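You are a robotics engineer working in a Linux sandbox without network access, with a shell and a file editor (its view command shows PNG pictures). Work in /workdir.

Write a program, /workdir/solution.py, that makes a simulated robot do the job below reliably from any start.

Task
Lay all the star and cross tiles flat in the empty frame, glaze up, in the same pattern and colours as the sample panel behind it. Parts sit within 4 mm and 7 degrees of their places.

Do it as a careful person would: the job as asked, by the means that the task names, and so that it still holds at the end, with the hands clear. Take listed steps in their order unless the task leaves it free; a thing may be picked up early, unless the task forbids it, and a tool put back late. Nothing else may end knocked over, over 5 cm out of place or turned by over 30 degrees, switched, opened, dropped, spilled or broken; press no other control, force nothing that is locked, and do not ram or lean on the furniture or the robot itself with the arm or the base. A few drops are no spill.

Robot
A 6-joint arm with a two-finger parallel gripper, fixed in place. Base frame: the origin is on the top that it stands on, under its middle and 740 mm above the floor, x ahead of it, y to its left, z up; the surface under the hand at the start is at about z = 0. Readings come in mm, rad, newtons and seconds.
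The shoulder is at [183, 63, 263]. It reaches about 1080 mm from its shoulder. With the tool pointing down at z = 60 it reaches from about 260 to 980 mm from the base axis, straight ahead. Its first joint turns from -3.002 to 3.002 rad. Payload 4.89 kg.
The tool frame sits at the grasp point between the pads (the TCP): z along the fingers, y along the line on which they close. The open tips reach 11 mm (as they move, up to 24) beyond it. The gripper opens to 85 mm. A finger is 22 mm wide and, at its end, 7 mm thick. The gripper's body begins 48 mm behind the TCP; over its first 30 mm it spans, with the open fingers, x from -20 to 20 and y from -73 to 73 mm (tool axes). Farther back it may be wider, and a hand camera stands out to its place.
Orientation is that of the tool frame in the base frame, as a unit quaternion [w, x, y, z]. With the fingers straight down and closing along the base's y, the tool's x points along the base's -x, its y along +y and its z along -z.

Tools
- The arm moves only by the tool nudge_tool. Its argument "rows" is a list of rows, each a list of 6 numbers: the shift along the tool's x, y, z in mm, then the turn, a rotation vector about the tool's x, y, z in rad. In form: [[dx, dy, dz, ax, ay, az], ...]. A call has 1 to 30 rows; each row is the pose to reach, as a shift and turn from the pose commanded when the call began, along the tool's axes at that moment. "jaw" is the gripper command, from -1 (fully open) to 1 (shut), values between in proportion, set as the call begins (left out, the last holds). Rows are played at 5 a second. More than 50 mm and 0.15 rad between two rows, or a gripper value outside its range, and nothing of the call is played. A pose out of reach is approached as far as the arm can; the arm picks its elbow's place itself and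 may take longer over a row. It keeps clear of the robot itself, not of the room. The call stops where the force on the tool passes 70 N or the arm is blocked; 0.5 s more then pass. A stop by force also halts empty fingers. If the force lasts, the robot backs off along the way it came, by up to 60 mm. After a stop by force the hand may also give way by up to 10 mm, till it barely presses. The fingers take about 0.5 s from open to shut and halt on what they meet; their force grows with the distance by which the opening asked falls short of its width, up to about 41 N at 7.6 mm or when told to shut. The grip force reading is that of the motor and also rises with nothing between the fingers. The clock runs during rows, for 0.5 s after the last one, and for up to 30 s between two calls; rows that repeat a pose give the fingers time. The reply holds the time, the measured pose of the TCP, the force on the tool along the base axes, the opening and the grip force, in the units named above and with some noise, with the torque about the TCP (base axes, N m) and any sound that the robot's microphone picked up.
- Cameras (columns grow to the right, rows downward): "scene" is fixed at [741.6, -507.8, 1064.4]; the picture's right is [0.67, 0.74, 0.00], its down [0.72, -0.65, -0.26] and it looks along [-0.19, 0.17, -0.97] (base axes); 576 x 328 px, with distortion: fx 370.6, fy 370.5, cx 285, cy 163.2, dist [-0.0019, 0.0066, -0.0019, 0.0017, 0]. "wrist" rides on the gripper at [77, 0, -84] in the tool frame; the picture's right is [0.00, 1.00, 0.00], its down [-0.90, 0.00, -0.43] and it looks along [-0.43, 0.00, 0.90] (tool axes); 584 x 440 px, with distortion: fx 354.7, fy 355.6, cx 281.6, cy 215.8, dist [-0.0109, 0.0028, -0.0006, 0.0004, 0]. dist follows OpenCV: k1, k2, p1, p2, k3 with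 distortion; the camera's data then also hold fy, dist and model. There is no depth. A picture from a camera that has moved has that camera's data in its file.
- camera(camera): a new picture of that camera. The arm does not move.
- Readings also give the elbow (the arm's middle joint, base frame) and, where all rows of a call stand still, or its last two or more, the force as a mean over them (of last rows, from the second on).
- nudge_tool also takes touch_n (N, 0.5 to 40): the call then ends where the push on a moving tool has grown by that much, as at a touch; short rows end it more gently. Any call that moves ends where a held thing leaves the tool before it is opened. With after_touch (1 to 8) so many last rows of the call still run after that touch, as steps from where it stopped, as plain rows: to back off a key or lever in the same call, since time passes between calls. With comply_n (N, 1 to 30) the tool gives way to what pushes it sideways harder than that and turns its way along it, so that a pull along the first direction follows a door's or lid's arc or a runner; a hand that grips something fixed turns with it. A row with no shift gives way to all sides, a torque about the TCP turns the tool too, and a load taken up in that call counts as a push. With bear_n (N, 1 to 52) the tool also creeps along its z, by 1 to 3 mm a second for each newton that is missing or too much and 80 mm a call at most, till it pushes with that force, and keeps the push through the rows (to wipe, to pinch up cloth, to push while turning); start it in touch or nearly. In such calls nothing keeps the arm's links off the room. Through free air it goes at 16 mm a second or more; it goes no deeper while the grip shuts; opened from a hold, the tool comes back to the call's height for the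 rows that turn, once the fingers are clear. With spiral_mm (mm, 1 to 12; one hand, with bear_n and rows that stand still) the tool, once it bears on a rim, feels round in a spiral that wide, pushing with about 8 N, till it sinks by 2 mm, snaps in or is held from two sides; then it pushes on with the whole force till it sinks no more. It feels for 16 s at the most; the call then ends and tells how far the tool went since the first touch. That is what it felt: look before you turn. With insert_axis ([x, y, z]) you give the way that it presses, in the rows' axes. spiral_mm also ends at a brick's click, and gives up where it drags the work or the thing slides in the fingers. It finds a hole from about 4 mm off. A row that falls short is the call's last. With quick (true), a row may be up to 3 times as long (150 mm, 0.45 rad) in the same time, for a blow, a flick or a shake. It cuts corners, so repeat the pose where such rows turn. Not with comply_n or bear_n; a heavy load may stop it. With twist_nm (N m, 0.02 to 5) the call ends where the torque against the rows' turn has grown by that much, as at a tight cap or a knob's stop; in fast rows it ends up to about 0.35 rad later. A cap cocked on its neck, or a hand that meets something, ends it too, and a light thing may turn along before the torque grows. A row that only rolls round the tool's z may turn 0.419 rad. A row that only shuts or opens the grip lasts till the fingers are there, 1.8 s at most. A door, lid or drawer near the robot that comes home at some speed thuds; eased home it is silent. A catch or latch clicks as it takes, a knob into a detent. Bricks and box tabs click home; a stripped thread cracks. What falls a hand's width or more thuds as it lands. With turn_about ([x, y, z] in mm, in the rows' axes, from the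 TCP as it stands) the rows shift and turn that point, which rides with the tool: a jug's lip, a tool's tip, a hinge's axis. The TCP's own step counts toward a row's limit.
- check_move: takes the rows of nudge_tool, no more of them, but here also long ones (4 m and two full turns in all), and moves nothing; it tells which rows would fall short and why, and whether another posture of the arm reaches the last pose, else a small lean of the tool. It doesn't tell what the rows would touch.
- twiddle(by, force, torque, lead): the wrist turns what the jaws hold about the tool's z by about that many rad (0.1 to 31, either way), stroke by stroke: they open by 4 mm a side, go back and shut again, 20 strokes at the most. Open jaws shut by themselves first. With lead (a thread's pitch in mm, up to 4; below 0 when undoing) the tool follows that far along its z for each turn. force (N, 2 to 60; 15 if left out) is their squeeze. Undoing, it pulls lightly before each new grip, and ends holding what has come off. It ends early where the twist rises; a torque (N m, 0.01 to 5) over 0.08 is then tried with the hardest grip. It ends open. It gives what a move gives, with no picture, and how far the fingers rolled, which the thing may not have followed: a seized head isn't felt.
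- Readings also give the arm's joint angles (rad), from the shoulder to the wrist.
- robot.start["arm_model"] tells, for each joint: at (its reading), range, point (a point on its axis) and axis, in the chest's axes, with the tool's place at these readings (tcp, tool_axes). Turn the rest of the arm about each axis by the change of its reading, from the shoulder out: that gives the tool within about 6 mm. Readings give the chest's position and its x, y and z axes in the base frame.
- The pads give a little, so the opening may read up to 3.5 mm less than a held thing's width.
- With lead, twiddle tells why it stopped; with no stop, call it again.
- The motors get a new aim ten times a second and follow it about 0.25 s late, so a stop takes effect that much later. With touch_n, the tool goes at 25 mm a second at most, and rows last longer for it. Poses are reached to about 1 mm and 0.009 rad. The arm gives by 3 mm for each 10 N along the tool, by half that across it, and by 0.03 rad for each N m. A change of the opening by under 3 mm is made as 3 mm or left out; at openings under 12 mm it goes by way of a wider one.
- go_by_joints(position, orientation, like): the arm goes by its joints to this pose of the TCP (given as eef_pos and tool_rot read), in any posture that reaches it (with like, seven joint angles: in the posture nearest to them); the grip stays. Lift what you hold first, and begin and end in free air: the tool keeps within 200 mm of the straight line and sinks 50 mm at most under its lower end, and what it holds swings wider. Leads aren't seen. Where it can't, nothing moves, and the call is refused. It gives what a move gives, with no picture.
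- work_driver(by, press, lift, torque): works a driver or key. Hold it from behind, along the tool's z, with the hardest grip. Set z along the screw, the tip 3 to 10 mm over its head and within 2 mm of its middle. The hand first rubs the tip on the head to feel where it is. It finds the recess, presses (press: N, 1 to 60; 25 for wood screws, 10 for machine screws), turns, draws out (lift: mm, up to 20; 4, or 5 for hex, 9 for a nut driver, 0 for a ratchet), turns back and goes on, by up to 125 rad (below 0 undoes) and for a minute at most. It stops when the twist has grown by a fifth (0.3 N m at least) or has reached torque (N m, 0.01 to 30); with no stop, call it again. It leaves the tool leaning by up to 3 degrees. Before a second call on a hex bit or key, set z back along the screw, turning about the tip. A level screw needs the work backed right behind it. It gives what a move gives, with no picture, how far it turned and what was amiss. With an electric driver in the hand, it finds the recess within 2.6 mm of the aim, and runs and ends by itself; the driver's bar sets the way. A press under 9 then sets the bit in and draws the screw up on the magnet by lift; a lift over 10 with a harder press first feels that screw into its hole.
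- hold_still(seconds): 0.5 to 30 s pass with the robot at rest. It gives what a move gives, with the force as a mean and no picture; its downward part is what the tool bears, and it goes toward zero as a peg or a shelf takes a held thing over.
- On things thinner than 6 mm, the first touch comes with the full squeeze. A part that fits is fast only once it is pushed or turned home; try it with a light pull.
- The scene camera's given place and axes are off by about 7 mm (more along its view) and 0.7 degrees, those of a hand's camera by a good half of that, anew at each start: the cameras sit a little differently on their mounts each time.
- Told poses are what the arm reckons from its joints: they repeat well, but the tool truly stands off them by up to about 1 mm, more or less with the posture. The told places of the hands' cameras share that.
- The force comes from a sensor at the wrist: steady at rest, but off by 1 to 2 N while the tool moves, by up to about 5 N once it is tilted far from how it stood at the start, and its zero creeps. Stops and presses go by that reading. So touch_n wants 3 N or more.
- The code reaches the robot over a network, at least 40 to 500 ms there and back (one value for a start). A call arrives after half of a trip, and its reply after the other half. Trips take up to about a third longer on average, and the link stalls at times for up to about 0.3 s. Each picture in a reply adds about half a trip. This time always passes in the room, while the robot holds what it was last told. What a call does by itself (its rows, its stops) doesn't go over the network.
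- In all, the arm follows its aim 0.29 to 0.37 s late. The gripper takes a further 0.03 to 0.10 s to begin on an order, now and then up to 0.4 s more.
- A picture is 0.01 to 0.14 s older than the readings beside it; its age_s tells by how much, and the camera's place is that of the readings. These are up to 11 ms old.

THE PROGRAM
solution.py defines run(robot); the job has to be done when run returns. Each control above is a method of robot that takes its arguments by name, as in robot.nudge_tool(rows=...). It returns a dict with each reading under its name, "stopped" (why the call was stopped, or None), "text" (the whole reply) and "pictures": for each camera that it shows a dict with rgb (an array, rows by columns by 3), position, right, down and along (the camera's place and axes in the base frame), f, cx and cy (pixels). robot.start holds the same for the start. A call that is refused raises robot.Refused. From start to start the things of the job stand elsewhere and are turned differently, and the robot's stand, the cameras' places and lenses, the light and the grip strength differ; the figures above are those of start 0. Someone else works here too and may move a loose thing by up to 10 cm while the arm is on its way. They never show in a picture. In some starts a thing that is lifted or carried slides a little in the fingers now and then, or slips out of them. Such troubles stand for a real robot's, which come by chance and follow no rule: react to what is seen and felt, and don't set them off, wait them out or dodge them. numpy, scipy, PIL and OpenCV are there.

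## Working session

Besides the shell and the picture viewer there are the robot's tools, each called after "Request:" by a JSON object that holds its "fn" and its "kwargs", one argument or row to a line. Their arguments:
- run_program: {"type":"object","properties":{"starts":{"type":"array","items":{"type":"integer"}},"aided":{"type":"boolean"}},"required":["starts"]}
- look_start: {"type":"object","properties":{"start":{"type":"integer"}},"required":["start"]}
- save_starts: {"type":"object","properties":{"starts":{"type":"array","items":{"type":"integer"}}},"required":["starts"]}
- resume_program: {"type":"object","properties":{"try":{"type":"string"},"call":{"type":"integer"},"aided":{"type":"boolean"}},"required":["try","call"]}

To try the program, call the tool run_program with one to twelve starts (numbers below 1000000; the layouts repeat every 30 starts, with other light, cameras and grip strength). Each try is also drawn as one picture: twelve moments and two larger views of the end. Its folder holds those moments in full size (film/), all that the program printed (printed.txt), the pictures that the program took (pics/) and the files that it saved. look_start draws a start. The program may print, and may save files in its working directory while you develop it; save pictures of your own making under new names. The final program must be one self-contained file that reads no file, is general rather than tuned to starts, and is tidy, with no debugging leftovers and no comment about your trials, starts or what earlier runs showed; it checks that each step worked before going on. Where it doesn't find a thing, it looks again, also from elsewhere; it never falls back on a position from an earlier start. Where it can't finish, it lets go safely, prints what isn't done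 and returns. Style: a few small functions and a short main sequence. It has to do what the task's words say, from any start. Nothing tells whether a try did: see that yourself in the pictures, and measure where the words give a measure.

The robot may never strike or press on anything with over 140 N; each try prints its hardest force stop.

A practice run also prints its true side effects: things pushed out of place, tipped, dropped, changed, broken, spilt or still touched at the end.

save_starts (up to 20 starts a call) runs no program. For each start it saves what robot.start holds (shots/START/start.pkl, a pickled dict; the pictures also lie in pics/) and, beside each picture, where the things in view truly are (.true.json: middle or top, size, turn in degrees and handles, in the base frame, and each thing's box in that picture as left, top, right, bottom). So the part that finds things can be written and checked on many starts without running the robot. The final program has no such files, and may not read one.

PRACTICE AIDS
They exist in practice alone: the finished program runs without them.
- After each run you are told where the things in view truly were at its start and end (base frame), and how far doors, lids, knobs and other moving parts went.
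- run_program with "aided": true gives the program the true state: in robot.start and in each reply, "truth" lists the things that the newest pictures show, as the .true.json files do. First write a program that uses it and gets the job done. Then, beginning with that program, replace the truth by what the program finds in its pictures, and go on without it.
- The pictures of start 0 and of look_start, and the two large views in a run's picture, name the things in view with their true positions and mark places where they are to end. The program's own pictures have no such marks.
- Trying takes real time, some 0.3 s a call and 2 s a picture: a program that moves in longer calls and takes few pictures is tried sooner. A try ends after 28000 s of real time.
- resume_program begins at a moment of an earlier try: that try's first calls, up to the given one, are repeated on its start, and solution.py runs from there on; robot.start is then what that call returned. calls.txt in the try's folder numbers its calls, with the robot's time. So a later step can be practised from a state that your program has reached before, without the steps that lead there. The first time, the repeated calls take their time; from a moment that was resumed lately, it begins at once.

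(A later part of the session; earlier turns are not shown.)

```bash
cd /workdir && cat build.sh && wc -l src/*.py && cat src/p1_things.py src/p2_vision.py
```

```text
#!/bin/bash
cd /workdir/src
cat p1_things.py p2_vision.py p3_arm.py p4_job.py > /workdir/solution.py
[ "$1" = final ] || cat dev_tail.py >> /workdir/solution.py
[ "$1" = drop ] && (echo "_SEED = ${2:-0}"; cat dev_drop.py) >> /workdir/solution.py
true
   14 src/dev_drop.py
   66 src/dev_tail.py
  228 src/p1_things.py
  242 src/p2_vision.py
  239 src/p3_arm.py
  590 src/p4_job.py
 1379 total
"""Lay star and cross tiles into a frame, copying the sample panel behind it.

Lengths are in mm, angles in rad, poses are 4x4 matrices in the base frame.
A tile's origin is the middle of its painted rosette, on the glaze.  The frame's
origin is on the table under its middle, with y pointing at the sample.
"""
from collections import Counter, namedtuple
from copy import deepcopy
from functools import lru_cache
from itertools import islice

import cv2
import numpy as np
from numpy.linalg import inv, norm
from scipy import fft
from scipy.ndimage import gaussian_filter1d
from scipy.spatial.transform import Rotation

DEG = np.pi / 180


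# ---------------------------------------------------------------- geometry

def pose(position=(0, 0, 0), turn=(0, 0, 0)):
    T = np.eye(4)
    T[:3, :3] = Rotation.from_rotvec(turn).as_matrix()
    T[:3, 3] = position
    return T


def level(x=0.0, y=0.0, z=0.0, yaw=0.0):
    return pose((x, y, z), (0, 0, yaw))


def raised(T, dz):
    return level(z=dz) @ T


def apply(T, points):
    return np.asarray(points, float) @ T[:3, :3].T + T[:3, 3]


def heading(T):
    return np.arctan2(T[1, 0], T[0, 0])


def slope(T):
    return np.arccos(min(1.0, abs(T[2, 2])))


def difference(A, B):
    """Shift and turn that lead from A to B, in the axes of A."""
    D = inv(A) @ B
    return np.r_[D[:3, 3], Rotation.from_matrix(D[:3, :3]).as_rotvec()]


def spread(A, B):
    return norm(A[:2, 3] - B[:2, 3])


def turned(points, angle):
    c, s = np.cos(angle), np.sin(angle)
    return np.asarray(points, float) @ np.array([[c, s], [-s, c]])


def rectangle(half_x, half_y):
    return np.array([[-1, -1], [1, -1], [1, 1], [-1, 1]]) * [half_x, half_y]


def distance_outside(polygon, points):
    """Signed distance of points in the plane from a polygon."""
    contour = np.float32(polygon)
    return np.array([-cv2.pointPolygonTest(contour, (float(p[0]), float(p[1])), True) for p in points])


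# ---------------------------------------------------------------- the things of the job

PITCH, THICK = 80.0, 14.0                # pattern pitch, tile thickness
TIP, SHOULDER, WAIST = 38.6, 27.9, 10.7  # a cross's arm: length, straight part, half width
FLOOR, RIM = 16.0, 25.0                  # heights of the frame's bed and rim
LAID = FLOOR + THICK
TOLERANCE = (4.0, 7 * DEG)
INSIDE, OUTSIDE = rectangle(120.4, 80.4), rectangle(138.5, 98.5)

STARS = ("blue", "white", "yellow")
CROSSES = ("corner", "edge", "cross")
STAR = np.vstack([turned([[29.5 if k % 2 else TIP, 0]], k * np.pi / 8) for k in range(16)])
ARM = [[SHOULDER, -WAIST], [TIP, 0], [SHOULDER, WAIST], [WAIST, WAIST]]
CROSS = np.vstack([turned(ARM, k * np.pi / 2) for k in range(4)])
OUTLINE = {"cross": CROSS,
           "edge": np.vstack([[[1 - TIP, 1], [TIP - 1, 1]], CROSS[2:9]]),
           "corner": np.vstack([[[1, 1], [TIP - 1, 1]], CROSS[2:5], [[1, TIP - 1]]]),
           **{kind: STAR for kind in STARS}}
SYMMETRY = {"cross": 4, "edge": 1, "corner": 1, **{kind: 8 for kind in STARS}}
BEVEL = 0.8                              # the painted face stands this far above the outline
STAR_PETAL = [[7.8, 0], [18.0, -3.2], [22.85, -2.4], [28.1, 0], [22.85, 2.4], [18.0, 3.2]]
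CROSS_PETAL = [[8.7, 0], [18.3, -4.4], [23.0, -3.2], [27.8, 0], [23.0, 3.2], [18.3, 4.4]]

# Colours as multiples of the table's grey.
GREY, CREAM, CLAY = (1.0, 1.0, 1.0), (1.65, 1.62, 1.5), (0.8, 0.55, 0.25)
WOOD, BED, TEAL = (0.65, 0.32, 0.14), (1.35, 1.35, 1.3), (0.15, 1.15, 1.2)
GLAZE = {"blue": (0.15, 0.3, 1.25), "white": CREAM, "yellow": (1.6, 1.2, 0.12),
         **{kind: TEAL for kind in CROSSES}}
PETAL = {"blue": CREAM, "white": (0.15, 0.4, 1.05), "yellow": (0.9, 0.2, 0.1),
         **{kind: (0.05, 0.3, 0.55) for kind in CROSSES}}
# Mixes of red, green and blue that fall off sharply across a thing's outline.
WOODEN = (1.0, -0.3, -0.7)
CONTRAST = {"blue": (-0.5, -0.5, 1.0), "white": (0.0, 0.4, 0.6), "yellow": (0.6, 0.4, -0.7),
            **{kind: (-1.0, 0.5, 0.5) for kind in CROSSES}}

Tile = namedtuple("Tile", "kind pose")
Edges = namedtuple("Edges", "points normals mixes")

STAR_PLACES = [level(x * PITCH, y * PITCH) for y in (-0.5, 0.5) for x in (-1, 0, 1)]
CROSS_PLACES = [Tile(kind, level(x * PITCH, y * PITCH, 0, quarter * np.pi / 2)) for kind, x, y, quarter in [
    ("corner", -1.5, -1, 0), ("corner", 1.5, -1, 1), ("corner", 1.5, 1, 2), ("corner", -1.5, 1, 3),
    ("edge", -0.5, -1, 0), ("edge", 0.5, -1, 0), ("edge", 1.5, 0, 1),
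    ("edge", 0.5, 1, 2), ("edge", -0.5, 1, 2), ("edge", -1.5, 0, 3),
    ("cross", -0.5, 0, 0), ("cross", 0.5, 0, 0)]]


def petals(kind):
    count, petal = (8, STAR_PETAL) if kind in STARS else (4, CROSS_PETAL)
    return [turned(petal, 2 * np.pi * k / count) for k in range(count)]


def outline_of(tile):
    return apply(tile.pose, np.c_[OUTLINE[tile.kind], np.zeros(len(OUTLINE[tile.kind]))])


def middle_of(tile):
    return outline_of(tile).mean(0)


def gap_between(a, b):
    """The narrowest gap between two outlines; below zero where they overlap."""
    return min(distance_outside(a[:, :2], b).min(), distance_outside(b[:, :2], a).min())


def polygon_edges(polygon, mix, step=2.5, margin=2.0, z=0.0):
    """Points along a polygon's sides with their outward normals."""
    points, normals = [], []
    for a, b in zip(polygon, np.roll(polygon, -1, 0)):
        length = norm(b - a)
        along = (b - a) / length
        for s in np.linspace(margin, length - margin, max(1, round(length / step) - 1)):
            points.append([*(a + s * along), z])
            normals.append([along[1], -along[0], 0])
    return Edges(np.array(points), np.array(normals), np.tile(mix, (len(points), 1)))


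def joined(parts):
    return Edges(*(np.vstack(field) for field in zip(*parts)))


def chosen(edges, which):
    return Edges(*(field[which] for field in edges))


@lru_cache(None)
def tile_edges(kind):
    outline = polygon_edges(OUTLINE[kind], CONTRAST[kind])
    if kind in STARS:
        mix = np.sign(sum(PETAL[kind]) - sum(GLAZE[kind])) * np.array([0.3, 0.4, 0.0])
        return joined([outline] + [polygon_edges(p, mix, 3.0, 2.5, BEVEL) for p in petals(kind)])
    radius = norm(outline.points, axis=1)
    on_cream = (radius < 8.5) | ((abs(radius - 18.3) < 2.5) & (abs(outline.points[:, :2]).min(1) < 2))
    return chosen(outline, ~on_cream)


def posed_edges(tile):
    edges = tile_edges(tile.kind)
    return Edges(apply(tile.pose, edges.points), edges.normals @ tile.pose[:3, :3].T, edges.mixes)


def frame_edges(eye, laid=()):
    """The rim's edges that stand out against what lies beyond them, seen from eye.

    Inner edges next to laid tiles are left out.  All is in the frame's axes.
    """
    outer, inner = (polygon_edges(polygon, WOODEN, 4, 5, RIM) for polygon in (OUTSIDE, INSIDE[::-1]))
    for tile in laid:
        inner = chosen(inner, norm(inner.points - middle_of(tile), axis=1) > 48)
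    edges = joined([outer, inner])
    return chosen(edges, ((eye - edges.points) * edges.normals).sum(1) < 0)


def drawing(layers, half, scale, yaw=0.0):
    """A plan of (polygon, colour) layers, half mm to each side, at scale mm a pixel."""
    size, fine = 2 * int(half / scale) + 1, 4
    canvas = np.zeros((size * fine, size * fine, 3), np.float32)
    for polygon, colour in layers:
        corners = turned(polygon, yaw) * fine / scale + (size * fine - 1) / 2
        cv2.fillPoly(canvas, [np.int32(np.round(corners * 16))], colour, shift=4)
    return cv2.resize(canvas, (size, size), interpolation=cv2.INTER_AREA)


def stencil(outline, layers, ground, border, scale, yaw):
    """How a thing looks from above, and the mask of it and a border round it."""
    half = norm(outline, axis=1).max() + border + scale
    cover = drawing([(outline, GREY)], half, scale, yaw)
    look = cover * drawing(layers, half, scale, yaw) + (1 - cover) * np.float32(ground)
    width = 2 * round(border / scale) + 1
    mask = cv2.dilate(np.uint8(cover[..., 0] > 0.5), cv2.getStructuringElement(cv2.MORPH_ELLIPSE, (width, width)))
    return look, np.float32(mask)


@lru_cache(None)
def tile_stencil(kind, scale, yaw):
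    circle = np.vstack([turned([[1, 0]], a) for a in np.arange(16) * np.pi / 8])
    layers = [(rectangle(50, 50), GLAZE[kind]), (7 * circle, CREAM), (3.2 * circle, GLAZE[kind])]
    layers += [(p, PETAL[kind]) for p in petals(kind)]
    return stencil(OUTLINE[kind], layers, (0.75, 0.7, 0.6), 4, scale, yaw)


@lru_cache(None)
def frame_stencil(scale, yaw, empty):
    look, mask = stencil(OUTSIDE, [(2 * OUTSIDE, WOOD), (INSIDE, BED)], GREY, 15, scale, yaw)
    inside = drawing([(INSIDE, GREY)], len(mask) // 2 * scale, scale, yaw)[..., 0] > 0.5
    return look, mask if empty else mask * ~inside


@lru_cache(None)
def panel_stencil(scale, yaw):
    layers = [(outline_of(place)[:, :2], TEAL) for place in CROSS_PLACES]
    return stencil(INSIDE, layers, GREY, 15, scale, yaw)


# ---------------------------------------------------------------- seeing

def told_pose(picture):
    axes = np.c_[picture["right"], picture["down"], picture["along"]]
    return pose(picture["position"], Rotation.from_matrix(axes).as_rotvec())


class View:
    """A picture with its camera; mount is the camera's offset from its told pose."""

    def __init__(self, picture, mount=np.eye(4), hand=()):
        self.picture, self.told, self.mount = picture, told_pose(picture), mount
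        rgb = np.float32(picture["rgb"])
        self.clear = np.zeros(rgb.shape[:2], np.uint8)
        self.clear[3:-3, 3:-3] = 1
        for part in hand:
            self.hide(part)
        self.rgb = rgb / self.grey(rgb[self.clear > 0][::7])

    @staticmethod
    def grey(colours):
        """The prevailing neutral colour, which is the table's."""
        colours = colours[colours.min(1) > 0.7 * colours.max(1)]
        if len(colours) < 50:
            return np.float32([110, 110, 110])
        return np.maximum(np.median(colours, 0), 10)

    @property
    def eye(self):
        return (self.told @ self.mount)[:3, 3]

    def project(self, points):
        p = self.picture
        local = apply(inv(self.told @ self.mount), points)
        x, y = (np.clip(local[..., k] / np.maximum(local[..., 2], 1.0), -3, 3) for k in (0, 1))
        k1, k2, p1, p2, k3 = p.get("dist", np.zeros(5))
        r = np.minimum(x * x + y * y, 2.0)
        radial = 1 + r * (k1 + r * (k2 + r * k3))
        u = x * radial + 2 * p1 * x * y + p2 * (r + 2 * x * x)
        v = y * radial + p1 * (r + 2 * y * y) + 2 * p2 * x * y
        return np.stack([p["cx"] + p["f"] * u, p["cy"] + p.get("fy", p["f"]) * v], -1)

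    def hide(self, corners):
        """Leave out what a convex body covers."""
        cv2.fillConvexPoly(self.clear, cv2.convexHull(np.int32(np.round(self.project(corners)))), 0)

    def erase(self, outline):
        """Paint over a face that is accounted for."""
        corners = [np.int32(np.round(self.project(outline)))]
        cv2.polylines(cv2.fillPoly(self.rgb, corners, GREY), corners, True, GREY, 3)

    def sample(self, pixels):
        """Colours at an array of pixel places, and whether they can be seen."""
        pixels = np.float32(pixels)
        return (cv2.remap(self.rgb, pixels, None, cv2.INTER_LINEAR),
                cv2.remap(self.clear, pixels, None, cv2.INTER_NEAREST) > 0)

    def shows(self, points):
        return self.sample(self.project(points)[None])[1][0]

    def plan(self, plane, half, scale):
        """The picture as seen square-on to a plane, half mm to each side of its origin."""
        steps = np.arange(-2 * int(half / scale) - 1, 2 * int(half / scale) + 1) * scale / 2 + scale / 4
        x, y = np.meshgrid(steps, steps)
        colours, seen = self.sample(self.project(apply(plane, np.dstack([x, y, 0 * x]))))
        colours[~seen] = GREY
        return cv2.resize(colours, None, fx=0.5, fy=0.5, interpolation=cv2.INTER_AREA), seen[::2, ::2]


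def matches(plan, stencils, mixes, scale, least):
    """Yields (score, pose in the plan) where a stencil correlates with a plan, best first.

    The stencils go by yaw; both sides are compared in the given mixes of red, green and blue.
    """
    size = (fft.next_fast_len(len(plan) + len(stencils[0][0]) // 2, True),) * 2

    def tints(colours):
        return np.maximum(colours @ np.float32(mixes).T, 0).transpose(2, 0, 1)

    def slide(spectrum, kernel):
        full = fft.irfft2(spectrum * fft.rfft2(kernel[..., ::-1, ::-1], size), size)
        window = slice(kernel.shape[-1] // 2, kernel.shape[-1] // 2 + len(plan))
        return full[..., window, window]

    image = tints(plan)
    sums = fft.rfft2(np.concatenate([image, (image ** 2).sum(0, keepdims=True)]), size)
    scores = []
    for look, mask in stencils.values():
        look = tints(look)
        look = (look - look[:, mask > 0].mean(1)[:, None, None]) * mask
        energy, local = (look ** 2).sum(), slide(sums, mask)
        variance = local[-1] - (local[:-1] ** 2).sum(0) / mask.sum()
        scores.append(slide(sums[:-1], look).sum(0) / np.sqrt(energy * np.maximum(variance, 0.08 * energy)))
    best, yaws = np.max(scores, 0), np.array(list(stencils))[np.argmax(scores, 0)]
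    rows, columns = np.nonzero((best > least) & (best == cv2.dilate(best, np.ones((11, 11)))))
    for row, column in sorted(zip(rows, columns), key=lambda at: -best[at]):
        x, y = (np.array([column, row]) - len(plan) // 2) * scale
        yield best[row, column], level(x, y, 0, yaws[row, column])


def trace(view, edges, T, reach):
    """Looks up to reach mm across a model's edges for the picture's own.

    Returns the model's edges that were found, their pixels and directions, and how many are in view.
    """
    at = view.project(apply(T, edges.points))
    along = view.project(apply(T, edges.points + np.cross([0, 0, 1], edges.normals))) - at
    outward = view.project(apply(T, edges.points + edges.normals)) - at
    across = along[:, ::-1] * [1, -1] / np.maximum(norm(along, axis=1, keepdims=True), 1e-9)
    across *= np.sign((across * outward).sum(1, keepdims=True))
    width = np.clip(reach * np.median(norm(along, axis=1)), 2.5, 40)
    offsets = np.arange(-width, width + 0.1, 0.25)
    colours, seen = view.sample(at[:, None] + offsets[:, None] * across[:, None])
    fall = -4 * gaussian_filter1d((colours * edges.mixes[:, None]).sum(2), 3, axis=1, order=1, mode="nearest")
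    crest = (fall > np.roll(fall, 1, 1)) & (fall >= np.roll(fall, -1, 1)) & seen
    peak = (fall * crest * (1 - 0.4 * abs(offsets) / width))[:, 1:-1].argmax(1) + 1
    before, top, after = (fall[np.arange(len(at)), peak + k] for k in (-1, 0, 1))
    seen = seen[:, len(offsets) // 2 - 8:len(offsets) // 2 + 8].all(1)
    found = seen & crest[np.arange(len(at)), peak] & (top > 0.03)
    offset = offsets[peak] + 0.125 * (before - after) / np.minimum(before - 2 * top + after, -1e-9)
    pixels = at + offset[:, None] * across
    return chosen(edges, found), pixels[found], across[found], seen.sum()


def misses(view, traced, T, swell=0.0):
    """Pixels by which a model at pose T lies off the edges that were traced."""
    edges, pixels, across, _ = traced
    return ((view.project(apply(T, edges.points + swell * edges.normals)) - pixels) * across).sum(1)


def robust_solve(residuals, sigmas, spread_px, start):
    """Least squares that shrugs off outliers, with a pull of 1 / sigma on each unknown."""
    x = start.copy()
    steps = np.diag(1e-3 * sigmas)
    for _ in range(4):
        r = residuals(x)
        J = np.array([(residuals(x + step) - r) / 1e-3 for step in steps]).T
        weighted = J.T / (1 + (r / spread_px) ** 2) / spread_px ** 2
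        x = x - sigmas * np.linalg.solve(weighted @ J + np.eye(len(x)), weighted @ r + x / sigmas)
    return x


# How far a thing may be from where it was expected: shifts, turns, and swell of its outline by blur.
FLAT = np.array([10, 10, 1e-3, 1e-5, 1e-5, 0.2, 0.06])
FREE = np.array([15, 15, 15, 0.2, 0.2, 0.2, 0.06])


def fit(views, edges_for, T, sigmas, reaches):
    """Moves a model onto its edges in the views.  Returns the pose and the share of edges that agree."""
    x = np.zeros(7)
    for reach in reaches:
        traces = [trace(view, edges_for(view), T @ pose(x[:3], x[3:6]), reach) for view in views]

        def residuals(x):
            moved = T @ pose(x[:3], x[3:6])
            return np.concatenate([misses(v, t, moved, x[6]) for v, t in zip(views, traces)])

        x = robust_solve(residuals, sigmas, 0.5 * reach, x)
    slack = max(0.8, 0.55 * views[0].picture["f"] / norm(views[0].eye - T[:3, 3]))
    agreement = 1 / (1 + (residuals(x) / slack) ** 4)
    return T @ pose(x[:3], x[3:6]), agreement.sum() / max(sum(t[3] for t in traces), 15)


def fit_tile(views, tile, sigmas, reaches=(5, 3, 2, 1, 1)):
    T, quality = fit(views, lambda view: tile_edges(tile.kind), tile.pose, sigmas, reaches)
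    return Tile(tile.kind, T), quality


def fit_frame(view, frame, laid, sigmas, reaches):
    """Fits the frame by its rim or, where little of that shows, by the tiles in it too (given in its axes)."""
    edges = frame_edges(apply(inv(frame), view.eye), laid)
    if view.shows(apply(frame, edges.points)).sum() < 50:
        edges = joined([edges] + [posed_edges(tile) for tile in laid])
    return fit([view], lambda _: edges, frame, sigmas, reaches)


def spot_frame(view, centre=(0, 0), half=1000, empty=True):
    """(score, pose) of what looks most like the frame."""
    plan, _ = view.plan(level(*centre[:2], RIM), half, 6)
    stencils = {yaw: frame_stencil(6, yaw, empty) for yaw in np.arange(0, 180, 5) * DEG}
    score, offset = next(matches(plan, stencils, [WOODEN, (0.15, 0.15, 0.15)], 6, 0.2), (0.0, np.eye(4)))
    return score, level(*centre[:2]) @ offset


def spot_tiles(view, centre, half, height, kinds):
    """Rough poses of the tiles whose glaze lies at about this height."""
    plane, scale = level(*centre[:2], height), 2
    plan, _ = view.plan(plane, half, scale)
    for kind in kinds:
        stencils = {yaw: tile_stencil(kind, scale, yaw) for yaw in np.arange(0, 360 / SYMMETRY[kind], 9) * DEG}
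        mix = CONTRAST["blue" if kind == "white" else kind]
        yield from (Tile(kind, plane @ T) for _, T in islice(matches(plan, stencils, [mix], scale, 0.5), 10))


def calibrate(views, frame):
    """The camera's offset on its mount and the frame's pose, from views of the empty frame."""
    sigmas, x = np.r_[[10.0] * 3, [0.03] * 3, 30, 30, 0.2, 0.3], np.zeros(10)

    def arrange(x):
        for view in views:
            view.mount = pose(x[:3], x[3:6])
        return frame @ level(x[6], x[7], 0, x[8])

    def residuals(x):
        T = arrange(x)
        return np.concatenate([misses(v, t, T, x[9]) for v, t in zip(views, traces)])

    for reach in (14, 10, 6, 3, 1, 1):
        T = arrange(x)
        traces = [trace(view, frame_edges(apply(inv(T), view.eye)), T, reach) for view in views]
        x = robust_solve(residuals, sigmas, 0.5 * reach, x)
    quality = (abs(residuals(x)) < 0.8).sum() / max(sum(t[3] for t in traces), 100)
    return pose(x[:3], x[3:6]), arrange(x), quality


def glaze_of(view, T):
    """Which colour the star at pose T has."""
    spots = np.vstack([turned([[17, 0], [21, 0]], (k + 0.5) * np.pi / 4) for k in range(8)])
    colours, seen = view.sample(view.project(apply(T, np.c_[spots, np.zeros(16)]))[None])
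    if seen.sum() < 6:
        return None
    red, green, blue = np.median(colours[seen], 0)
    return "blue" if blue > 1.3 * red else "yellow" if red > 1.4 * blue else "white"


def in_full_view(view, tile, share=0.95):
    edges = tile_edges(tile.kind)
    return view.shows(apply(tile.pose, edges.points + 5 * edges.normals)).mean() >= share


def spot_panel(view, guess):
    """The sample panel's pose, found near a guess, or None."""
    plan, _ = view.plan(guess, 260, 3)
    stencils = {yaw: panel_stencil(3, yaw) for yaw in np.arange(-9, 10, 3) * DEG}
    edges = joined([posed_edges(place) for place in CROSS_PLACES])
    for _, offset in matches(plan, stencils, [CONTRAST["cross"]], 3, 0.3):
        panel, quality = fit([view], lambda _: edges, guess @ offset, 3 * FREE, (9, 7, 5, 3, 2, 1, 1))
        if quality > 0.6:
            return panel
    return None
```

```bash
cd /workdir && cat src/p3_arm.py
```

```text
# ---------------------------------------------------------------- the arm

SHOULDER_AXIS = np.array([60.0, 0.0, 263.0])
UPPER_ARM, FOREARM, WRIST_OFFSET, WRIST_LINK, HAND = 425.0, 392.0, 134.0, 100.0, 242.0
SPAN, SWING_LIMIT, ROLL_LIMIT = (150.0, 800.0), 2.1, 2.88    # shoulder to wrist; first and last joint
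OWN_BODY = [((-125, -245, 60), (152, 115, 102)), ((-10, -70, 0), (130, 70, 330))]    # plate and column
POST, POST_BERTH = (-57.0, -188.0), 65.0    # the post on the plate, and how far the robot keeps from it
OPEN = 85.0


class Stuck(Exception):
    """The job can't go on."""


def hand_pose(yaw, tilt=0.0):
    """Fingers down, camera looking along yaw; a positive tilt turns the fingers toward the camera's side."""
    return level(yaw=yaw) @ pose(turn=(0, np.pi + tilt, 0))


def tip_reach(opening):
    """How far the fingertips stand beyond the TCP."""
    return np.interp(opening, [21, 34, 43, 55, 68, 77, 85], [24.1, 23.2, 22.1, 19.7, 16.7, 13.9, 11.0])


def finger_points(opening):
    """Points on the lower ends of the fingers, in the tool's axes."""
    profile = [(out, up) for up in range(0, 21, 4) for out in (0, np.interp(up, [0, 10, 20], [7.5, 10, 15]))]
    return np.array([[x, side * (opening / 2 + out), tip_reach(opening) - up]
                     for side in (-1, 1) for x in (-11, -4, 4, 11) for out, up in profile])


def hand_bodies(opening):
    """Convex bodies that cover the hand in the wrist picture, in the tool's axes."""
    y, z = opening / 2, tip_reach(opening)
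    pad = [(10, y, z - 0.5), (10, y + 9, z - 0.5), (11, y, z - 40), (14, y + 17, z - 20)]
    links = [(15, y + 2, z - 32), (17, y + 20, z - 22), (20, 0, -58), (20, y / 2 + 55, -45)]
    return [[(front * x, side * y, z) for x, y, z in body for front in (-1, 1)]
            for body in (pad, links) for side in (-1, 1)]


def wrist_axes(positions, fingers):
    """For tool positions and finger directions: the wrist, the shoulder's axis and the wrist link's."""
    wrist = positions - HAND * fingers
    x, y = (wrist - SHOULDER_AXIS)[:, :2].T
    swing = np.arctan2(y, x) - np.arcsin(np.minimum(WRIST_OFFSET / np.hypot(x, y), 1))
    side = np.c_[-np.sin(swing), np.cos(swing), 0 * swing]
    link = np.cross(fingers, side)
    return wrist, side, link / norm(link, axis=1, keepdims=True)


def roll_of(tools):
    """The last joint's angle at these tool poses."""
    link = wrist_axes(tools[:, :3, 3], tools[:, :3, 2])[2]
    return np.arctan2((link * tools[:, :3, 1]).sum(1), -(link * tools[:, :3, 0]).sum(1))


def arm_balls(tools):
    """Balls that cover arm and hand at these tool poses, and how far the joints are from their ends."""
    wrist, side, link = wrist_axes(tools[:, :3, 3], tools[:, :3, 2])
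    ahead, up = np.cross(side, [0, 0, 1]), np.array([0, 0, 1])
    far_end = wrist - WRIST_LINK * link - WRIST_OFFSET * side
    out, high = ((far_end - SHOULDER_AXIS) * ahead).sum(1), far_end[:, 2] - SHOULDER_AXIS[2]
    span = np.hypot(out, high)
    lean = np.arctan2(out, high) - np.arccos(np.clip(
        (UPPER_ARM ** 2 + span ** 2 - FOREARM ** 2) / (2 * UPPER_ARM * span), -1, 1))
    elbow = SHOULDER_AXIS + UPPER_ARM * (np.sin(lean)[:, None] * ahead + np.cos(lean)[:, None] * up)

    def on_tool(*point):
        return tools[:, :3, :3] @ point + tools[:, :3, 3]

    rods = [((SHOULDER_AXIS + elbow) / 2 + 138 * side, elbow + 138 * side, 55, 5),
            (elbow + 20 * side, elbow + 147 * side, 58, 3), (elbow + 7 * side, far_end + 7 * side, 42, 10),
            (far_end - 13 * side, far_end + 134 * side, 44, 5), (wrist - 110 * link, wrist + 10 * link, 44, 4),
            (on_tool(0, 0, -HAND - 20), on_tool(0, 0, -95), 43, 5), (on_tool(50, 0, -100), on_tool(80, 0, -95), 26, 2),
            (on_tool(0, -50, -55), on_tool(0, 50, -55), 25, 4), (on_tool(0, -40, -10), on_tool(0, 40, -10), 16, 4)]
    centres = np.stack([a + s * (b - a) for a, b, _, n in rods for s in np.linspace(0, 1, n)], 1)
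    radii = np.array([radius for _, _, radius, n in rods for _ in range(n)])
    sideways, swing = abs((tools[:, :3, 2] * side).sum(1)), abs(np.arctan2(ahead[:, 1], ahead[:, 0]))
    spare = np.min([span - SPAN[0], SPAN[1] - span, out - 60, 300 * (SWING_LIMIT - swing),
                    300 * (ROLL_LIMIT - abs(roll_of(tools))), 300 * (0.76 - sideways)], 0)
    return centres, radii, spare


def box_gap(points, low, high):
    beyond = np.maximum(np.subtract(low, points), points - np.array(high))
    return norm(np.maximum(beyond, 0), axis=-1) + np.minimum(beyond.max(-1), 0)


def clearance(tools, panels):
    """The room that the arm has at each tool pose; below zero where it has none or can't reach.

    The sample leans on a stand, and the table ends at a wall behind that.
    """
    tools = np.asarray(tools)
    centres, radii, spare = arm_balls(tools)
    gaps = [box_gap(centres, *box) - radii for box in OWN_BODY]
    gaps.append(norm(centres[..., :2] - POST, axis=-1) - POST_BERTH - radii)
    gaps.append(np.where(np.arange(len(radii)) < len(radii) - 8, centres[..., 2] - radii - 15, np.inf))
    for panel in panels:
        on_table = apply(inv(level(*panel[:2, 3], 0, heading(panel))), centres)
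        gaps += [box_gap(apply(inv(panel), centres), (-140, -100, -30), (140, 100, 0)) - radii,
                 box_gap(on_table, (-152, -72, 0), (152, 115, 28)) - radii,
                 box_gap(on_table, (-140, 20, 0), (140, 115, 160)) - radii,
                 190 - on_table[..., 1] - radii]
    return np.minimum(np.min(gaps, (0, 2)), np.where(spare > 0, 15 + spare, spare))


def path(start, goal, step, turn=0.13):
    """Evenly spaced tool poses along a straight line, rolling the way the last joint allows."""
    ends = np.array([start, goal])
    rolls = roll_of(ends)

    def at(s):
        def blend(pair):
            return np.outer(1 - s, pair[0]) + np.outer(s, pair[1])

        position, z, roll = blend(ends[:, :3, 3]), blend(ends[:, :3, 2]), blend(rolls)
        z /= norm(z, axis=1, keepdims=True)
        link = wrist_axes(position, z)[2]
        x = -np.cos(roll) * link - np.sin(roll) * np.cross(z, link)
        tools = np.tile(np.eye(4), (len(s), 1, 1))
        tools[:, :3] = np.stack([x, np.cross(z, x), z, position], 2)
        return tools

    fine = np.linspace(0, 1, 41)
    tools = at(fine)
    turns = Rotation.from_matrix(tools[:, :3, :3])
    effort = np.maximum(norm(np.diff(tools[:, :3, 3], axis=0), axis=1) / step,
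                        (turns[:-1].inv() * turns[1:]).magnitude() / turn)
    effort = np.r_[0, np.cumsum(effort + 1e-9)]
    return list(at(np.interp(np.linspace(0, effort[-1], int(effort[-1]) + 2)[1:], effort, fine)))


class Arm:
    """Moves the hand and takes its pictures."""

    def __init__(self, robot):
        self.robot, self.mount, self.panels, self.hub, self.shut = robot, np.eye(4), [], None, False
        self.read(robot.start)
        self.camera = inv(self.tool) @ told_pose(robot.start["pictures"]["wrist"])

    def read(self, reply):
        self.tool = pose(reply["eef_pos"], Rotation.from_quat(np.roll(reply["tool_rot"], -1)).as_rotvec())
        self.opening, self.stopped = reply["opening"], reply["stopped"]

    def holds(self):
        return self.shut and self.opening > 4

    def look(self):
        picture = self.robot.camera(camera="wrist")["pictures"]["wrist"]
        self.tool = told_pose(picture) @ inv(self.camera)
        return View(picture, self.mount, [apply(self.tool, body) for body in hand_bodies(self.opening)])

    def rows(self, tools):
        return [difference(self.tool, tool).tolist() for tool in tools]

    def follow(self, tools, opening=None, **options):
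        """Plays tool poses; False where the robot stopped on the way."""
        if opening is not None:
            options["jaw"], self.shut = float(np.clip(1 - 2 * opening / OPEN, -1, 1)), opening == 0
        while tools:
            tools = path(self.tool, tools[0], 46, 0.143) + tools[1:]
            self.read(self.robot.nudge_tool(rows=self.rows(tools[:23]), **options))
            if self.stopped:
                self.read(self.robot.hold_still(seconds=0.5))
                return False
            tools = tools[23:]
        return True

    def route(self, goal, height):
        """The shortest clear way to a pose that crosses the table with the TCP at this height or above."""
        ways = []
        for z in (height, height + 50, 260):
            a, b = (raised(T, max(0, z - T[2, 3])) for T in (self.tool, goal))
            ways.append([a, b, goal])
            for T in (a, b) if self.hub is not None else ():
                middle = level(*self.hub[:2], min(a[2, 3], b[2, 3])) @ hand_pose(heading(T) + np.pi)
                ways.append([a, middle, b, goal])
        wanted = min(25, *clearance([self.tool, goal], self.panels)) - 3
        best = 5, None
        for way in ways:
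            legs = [(a, b) for a, b in zip([self.tool] + way, way) if norm(difference(a, b)) > 1e-6]
            tools = [T for leg in legs for T in path(*leg, 42)] or [goal]
            room = clearance(tools, self.panels).min()
            if room >= wanted:
                return tools
            best = max(best, (room, tools), key=lambda option: option[0])
        return best[1]

    def travel(self, goal, height=70):
        """Goes to a pose through free air, opening the hand if it is empty; True once it is there."""
        tools = self.route(goal, height)
        if tools is None or not self.follow(tools, None if self.holds() else OPEN):
            return False
        return norm(difference(self.tool, goal)[:3]) < 10

    def can_reach(self, *tools):
        return "would fall short" not in self.robot.check_move(rows=self.rows(tools))

    def settle(self, goal, within, **options):
        """Works off what a move has left over; False where the robot stopped."""
        for _ in range(4):
            off = difference(self.tool, goal)
            if norm(off[:2]) < within and abs(off[2]) < within and norm(off[3:]) < within / 50:
                break
            if not self.follow(path(self.tool, goal, 20), **options):
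                return False
        return True

    def lower(self, goal, within):
        """Goes down to a pose, the last part slowly; False where it touched something first."""
        near = raised(goal, np.clip(self.tool[2, 3] - goal[2, 3], 0, 20))
        return (self.follow(path(self.tool, near, 5) + path(near, goal, 2), touch_n=4)
                and self.settle(goal, within, touch_n=4))

    def grip(self):
        self.follow([self.tool] * 3, 0)

    def rise(self, dz, opening=None):
        """Goes straight up, after the fingers have moved if an opening is given."""
        wait, off = [] if opening is None else [self.tool] * 4, raised(self.tool, 6)
        return self.follow(wait + [off] + path(off, raised(self.tool, dz), 20), opening)

    def aim(self, point, distance, direction=(0, 0, -1), yaws=np.arange(0, 360, 30) * DEG):
        """Brings a point into the upper middle of the wrist picture and returns that view, or None."""
        lens = self.camera @ self.mount
        ray = lens[:3, :3] @ [0, -0.1, 1]
        tools = np.array([hand_pose(yaw, tilt * DEG) for yaw in yaws for tilt in (-35, -20, -5, 10, 20, 35, 50)])
        tools[:, :3, 3] = point - tools[:, :3, :3] @ (lens[:3, 3] + distance * ray)
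        room = clearance(tools, self.panels)
        askew = np.arccos(np.clip(tools[:, :3, :3] @ ray @ direction / norm(ray) / norm(direction), -1, 1))
        cost = askew / 0.25 + abs(roll_of(tools) - roll_of(self.tool[None])) + np.maximum(50 - room, 0) / 10
        usable = (room > 20) & (tools[:, 2, 3] > 85)
        for k in [k for k in np.argsort(cost) if usable[k]][:9:3]:
            if self.travel(tools[k], 85):
                return self.look()
        return None
```

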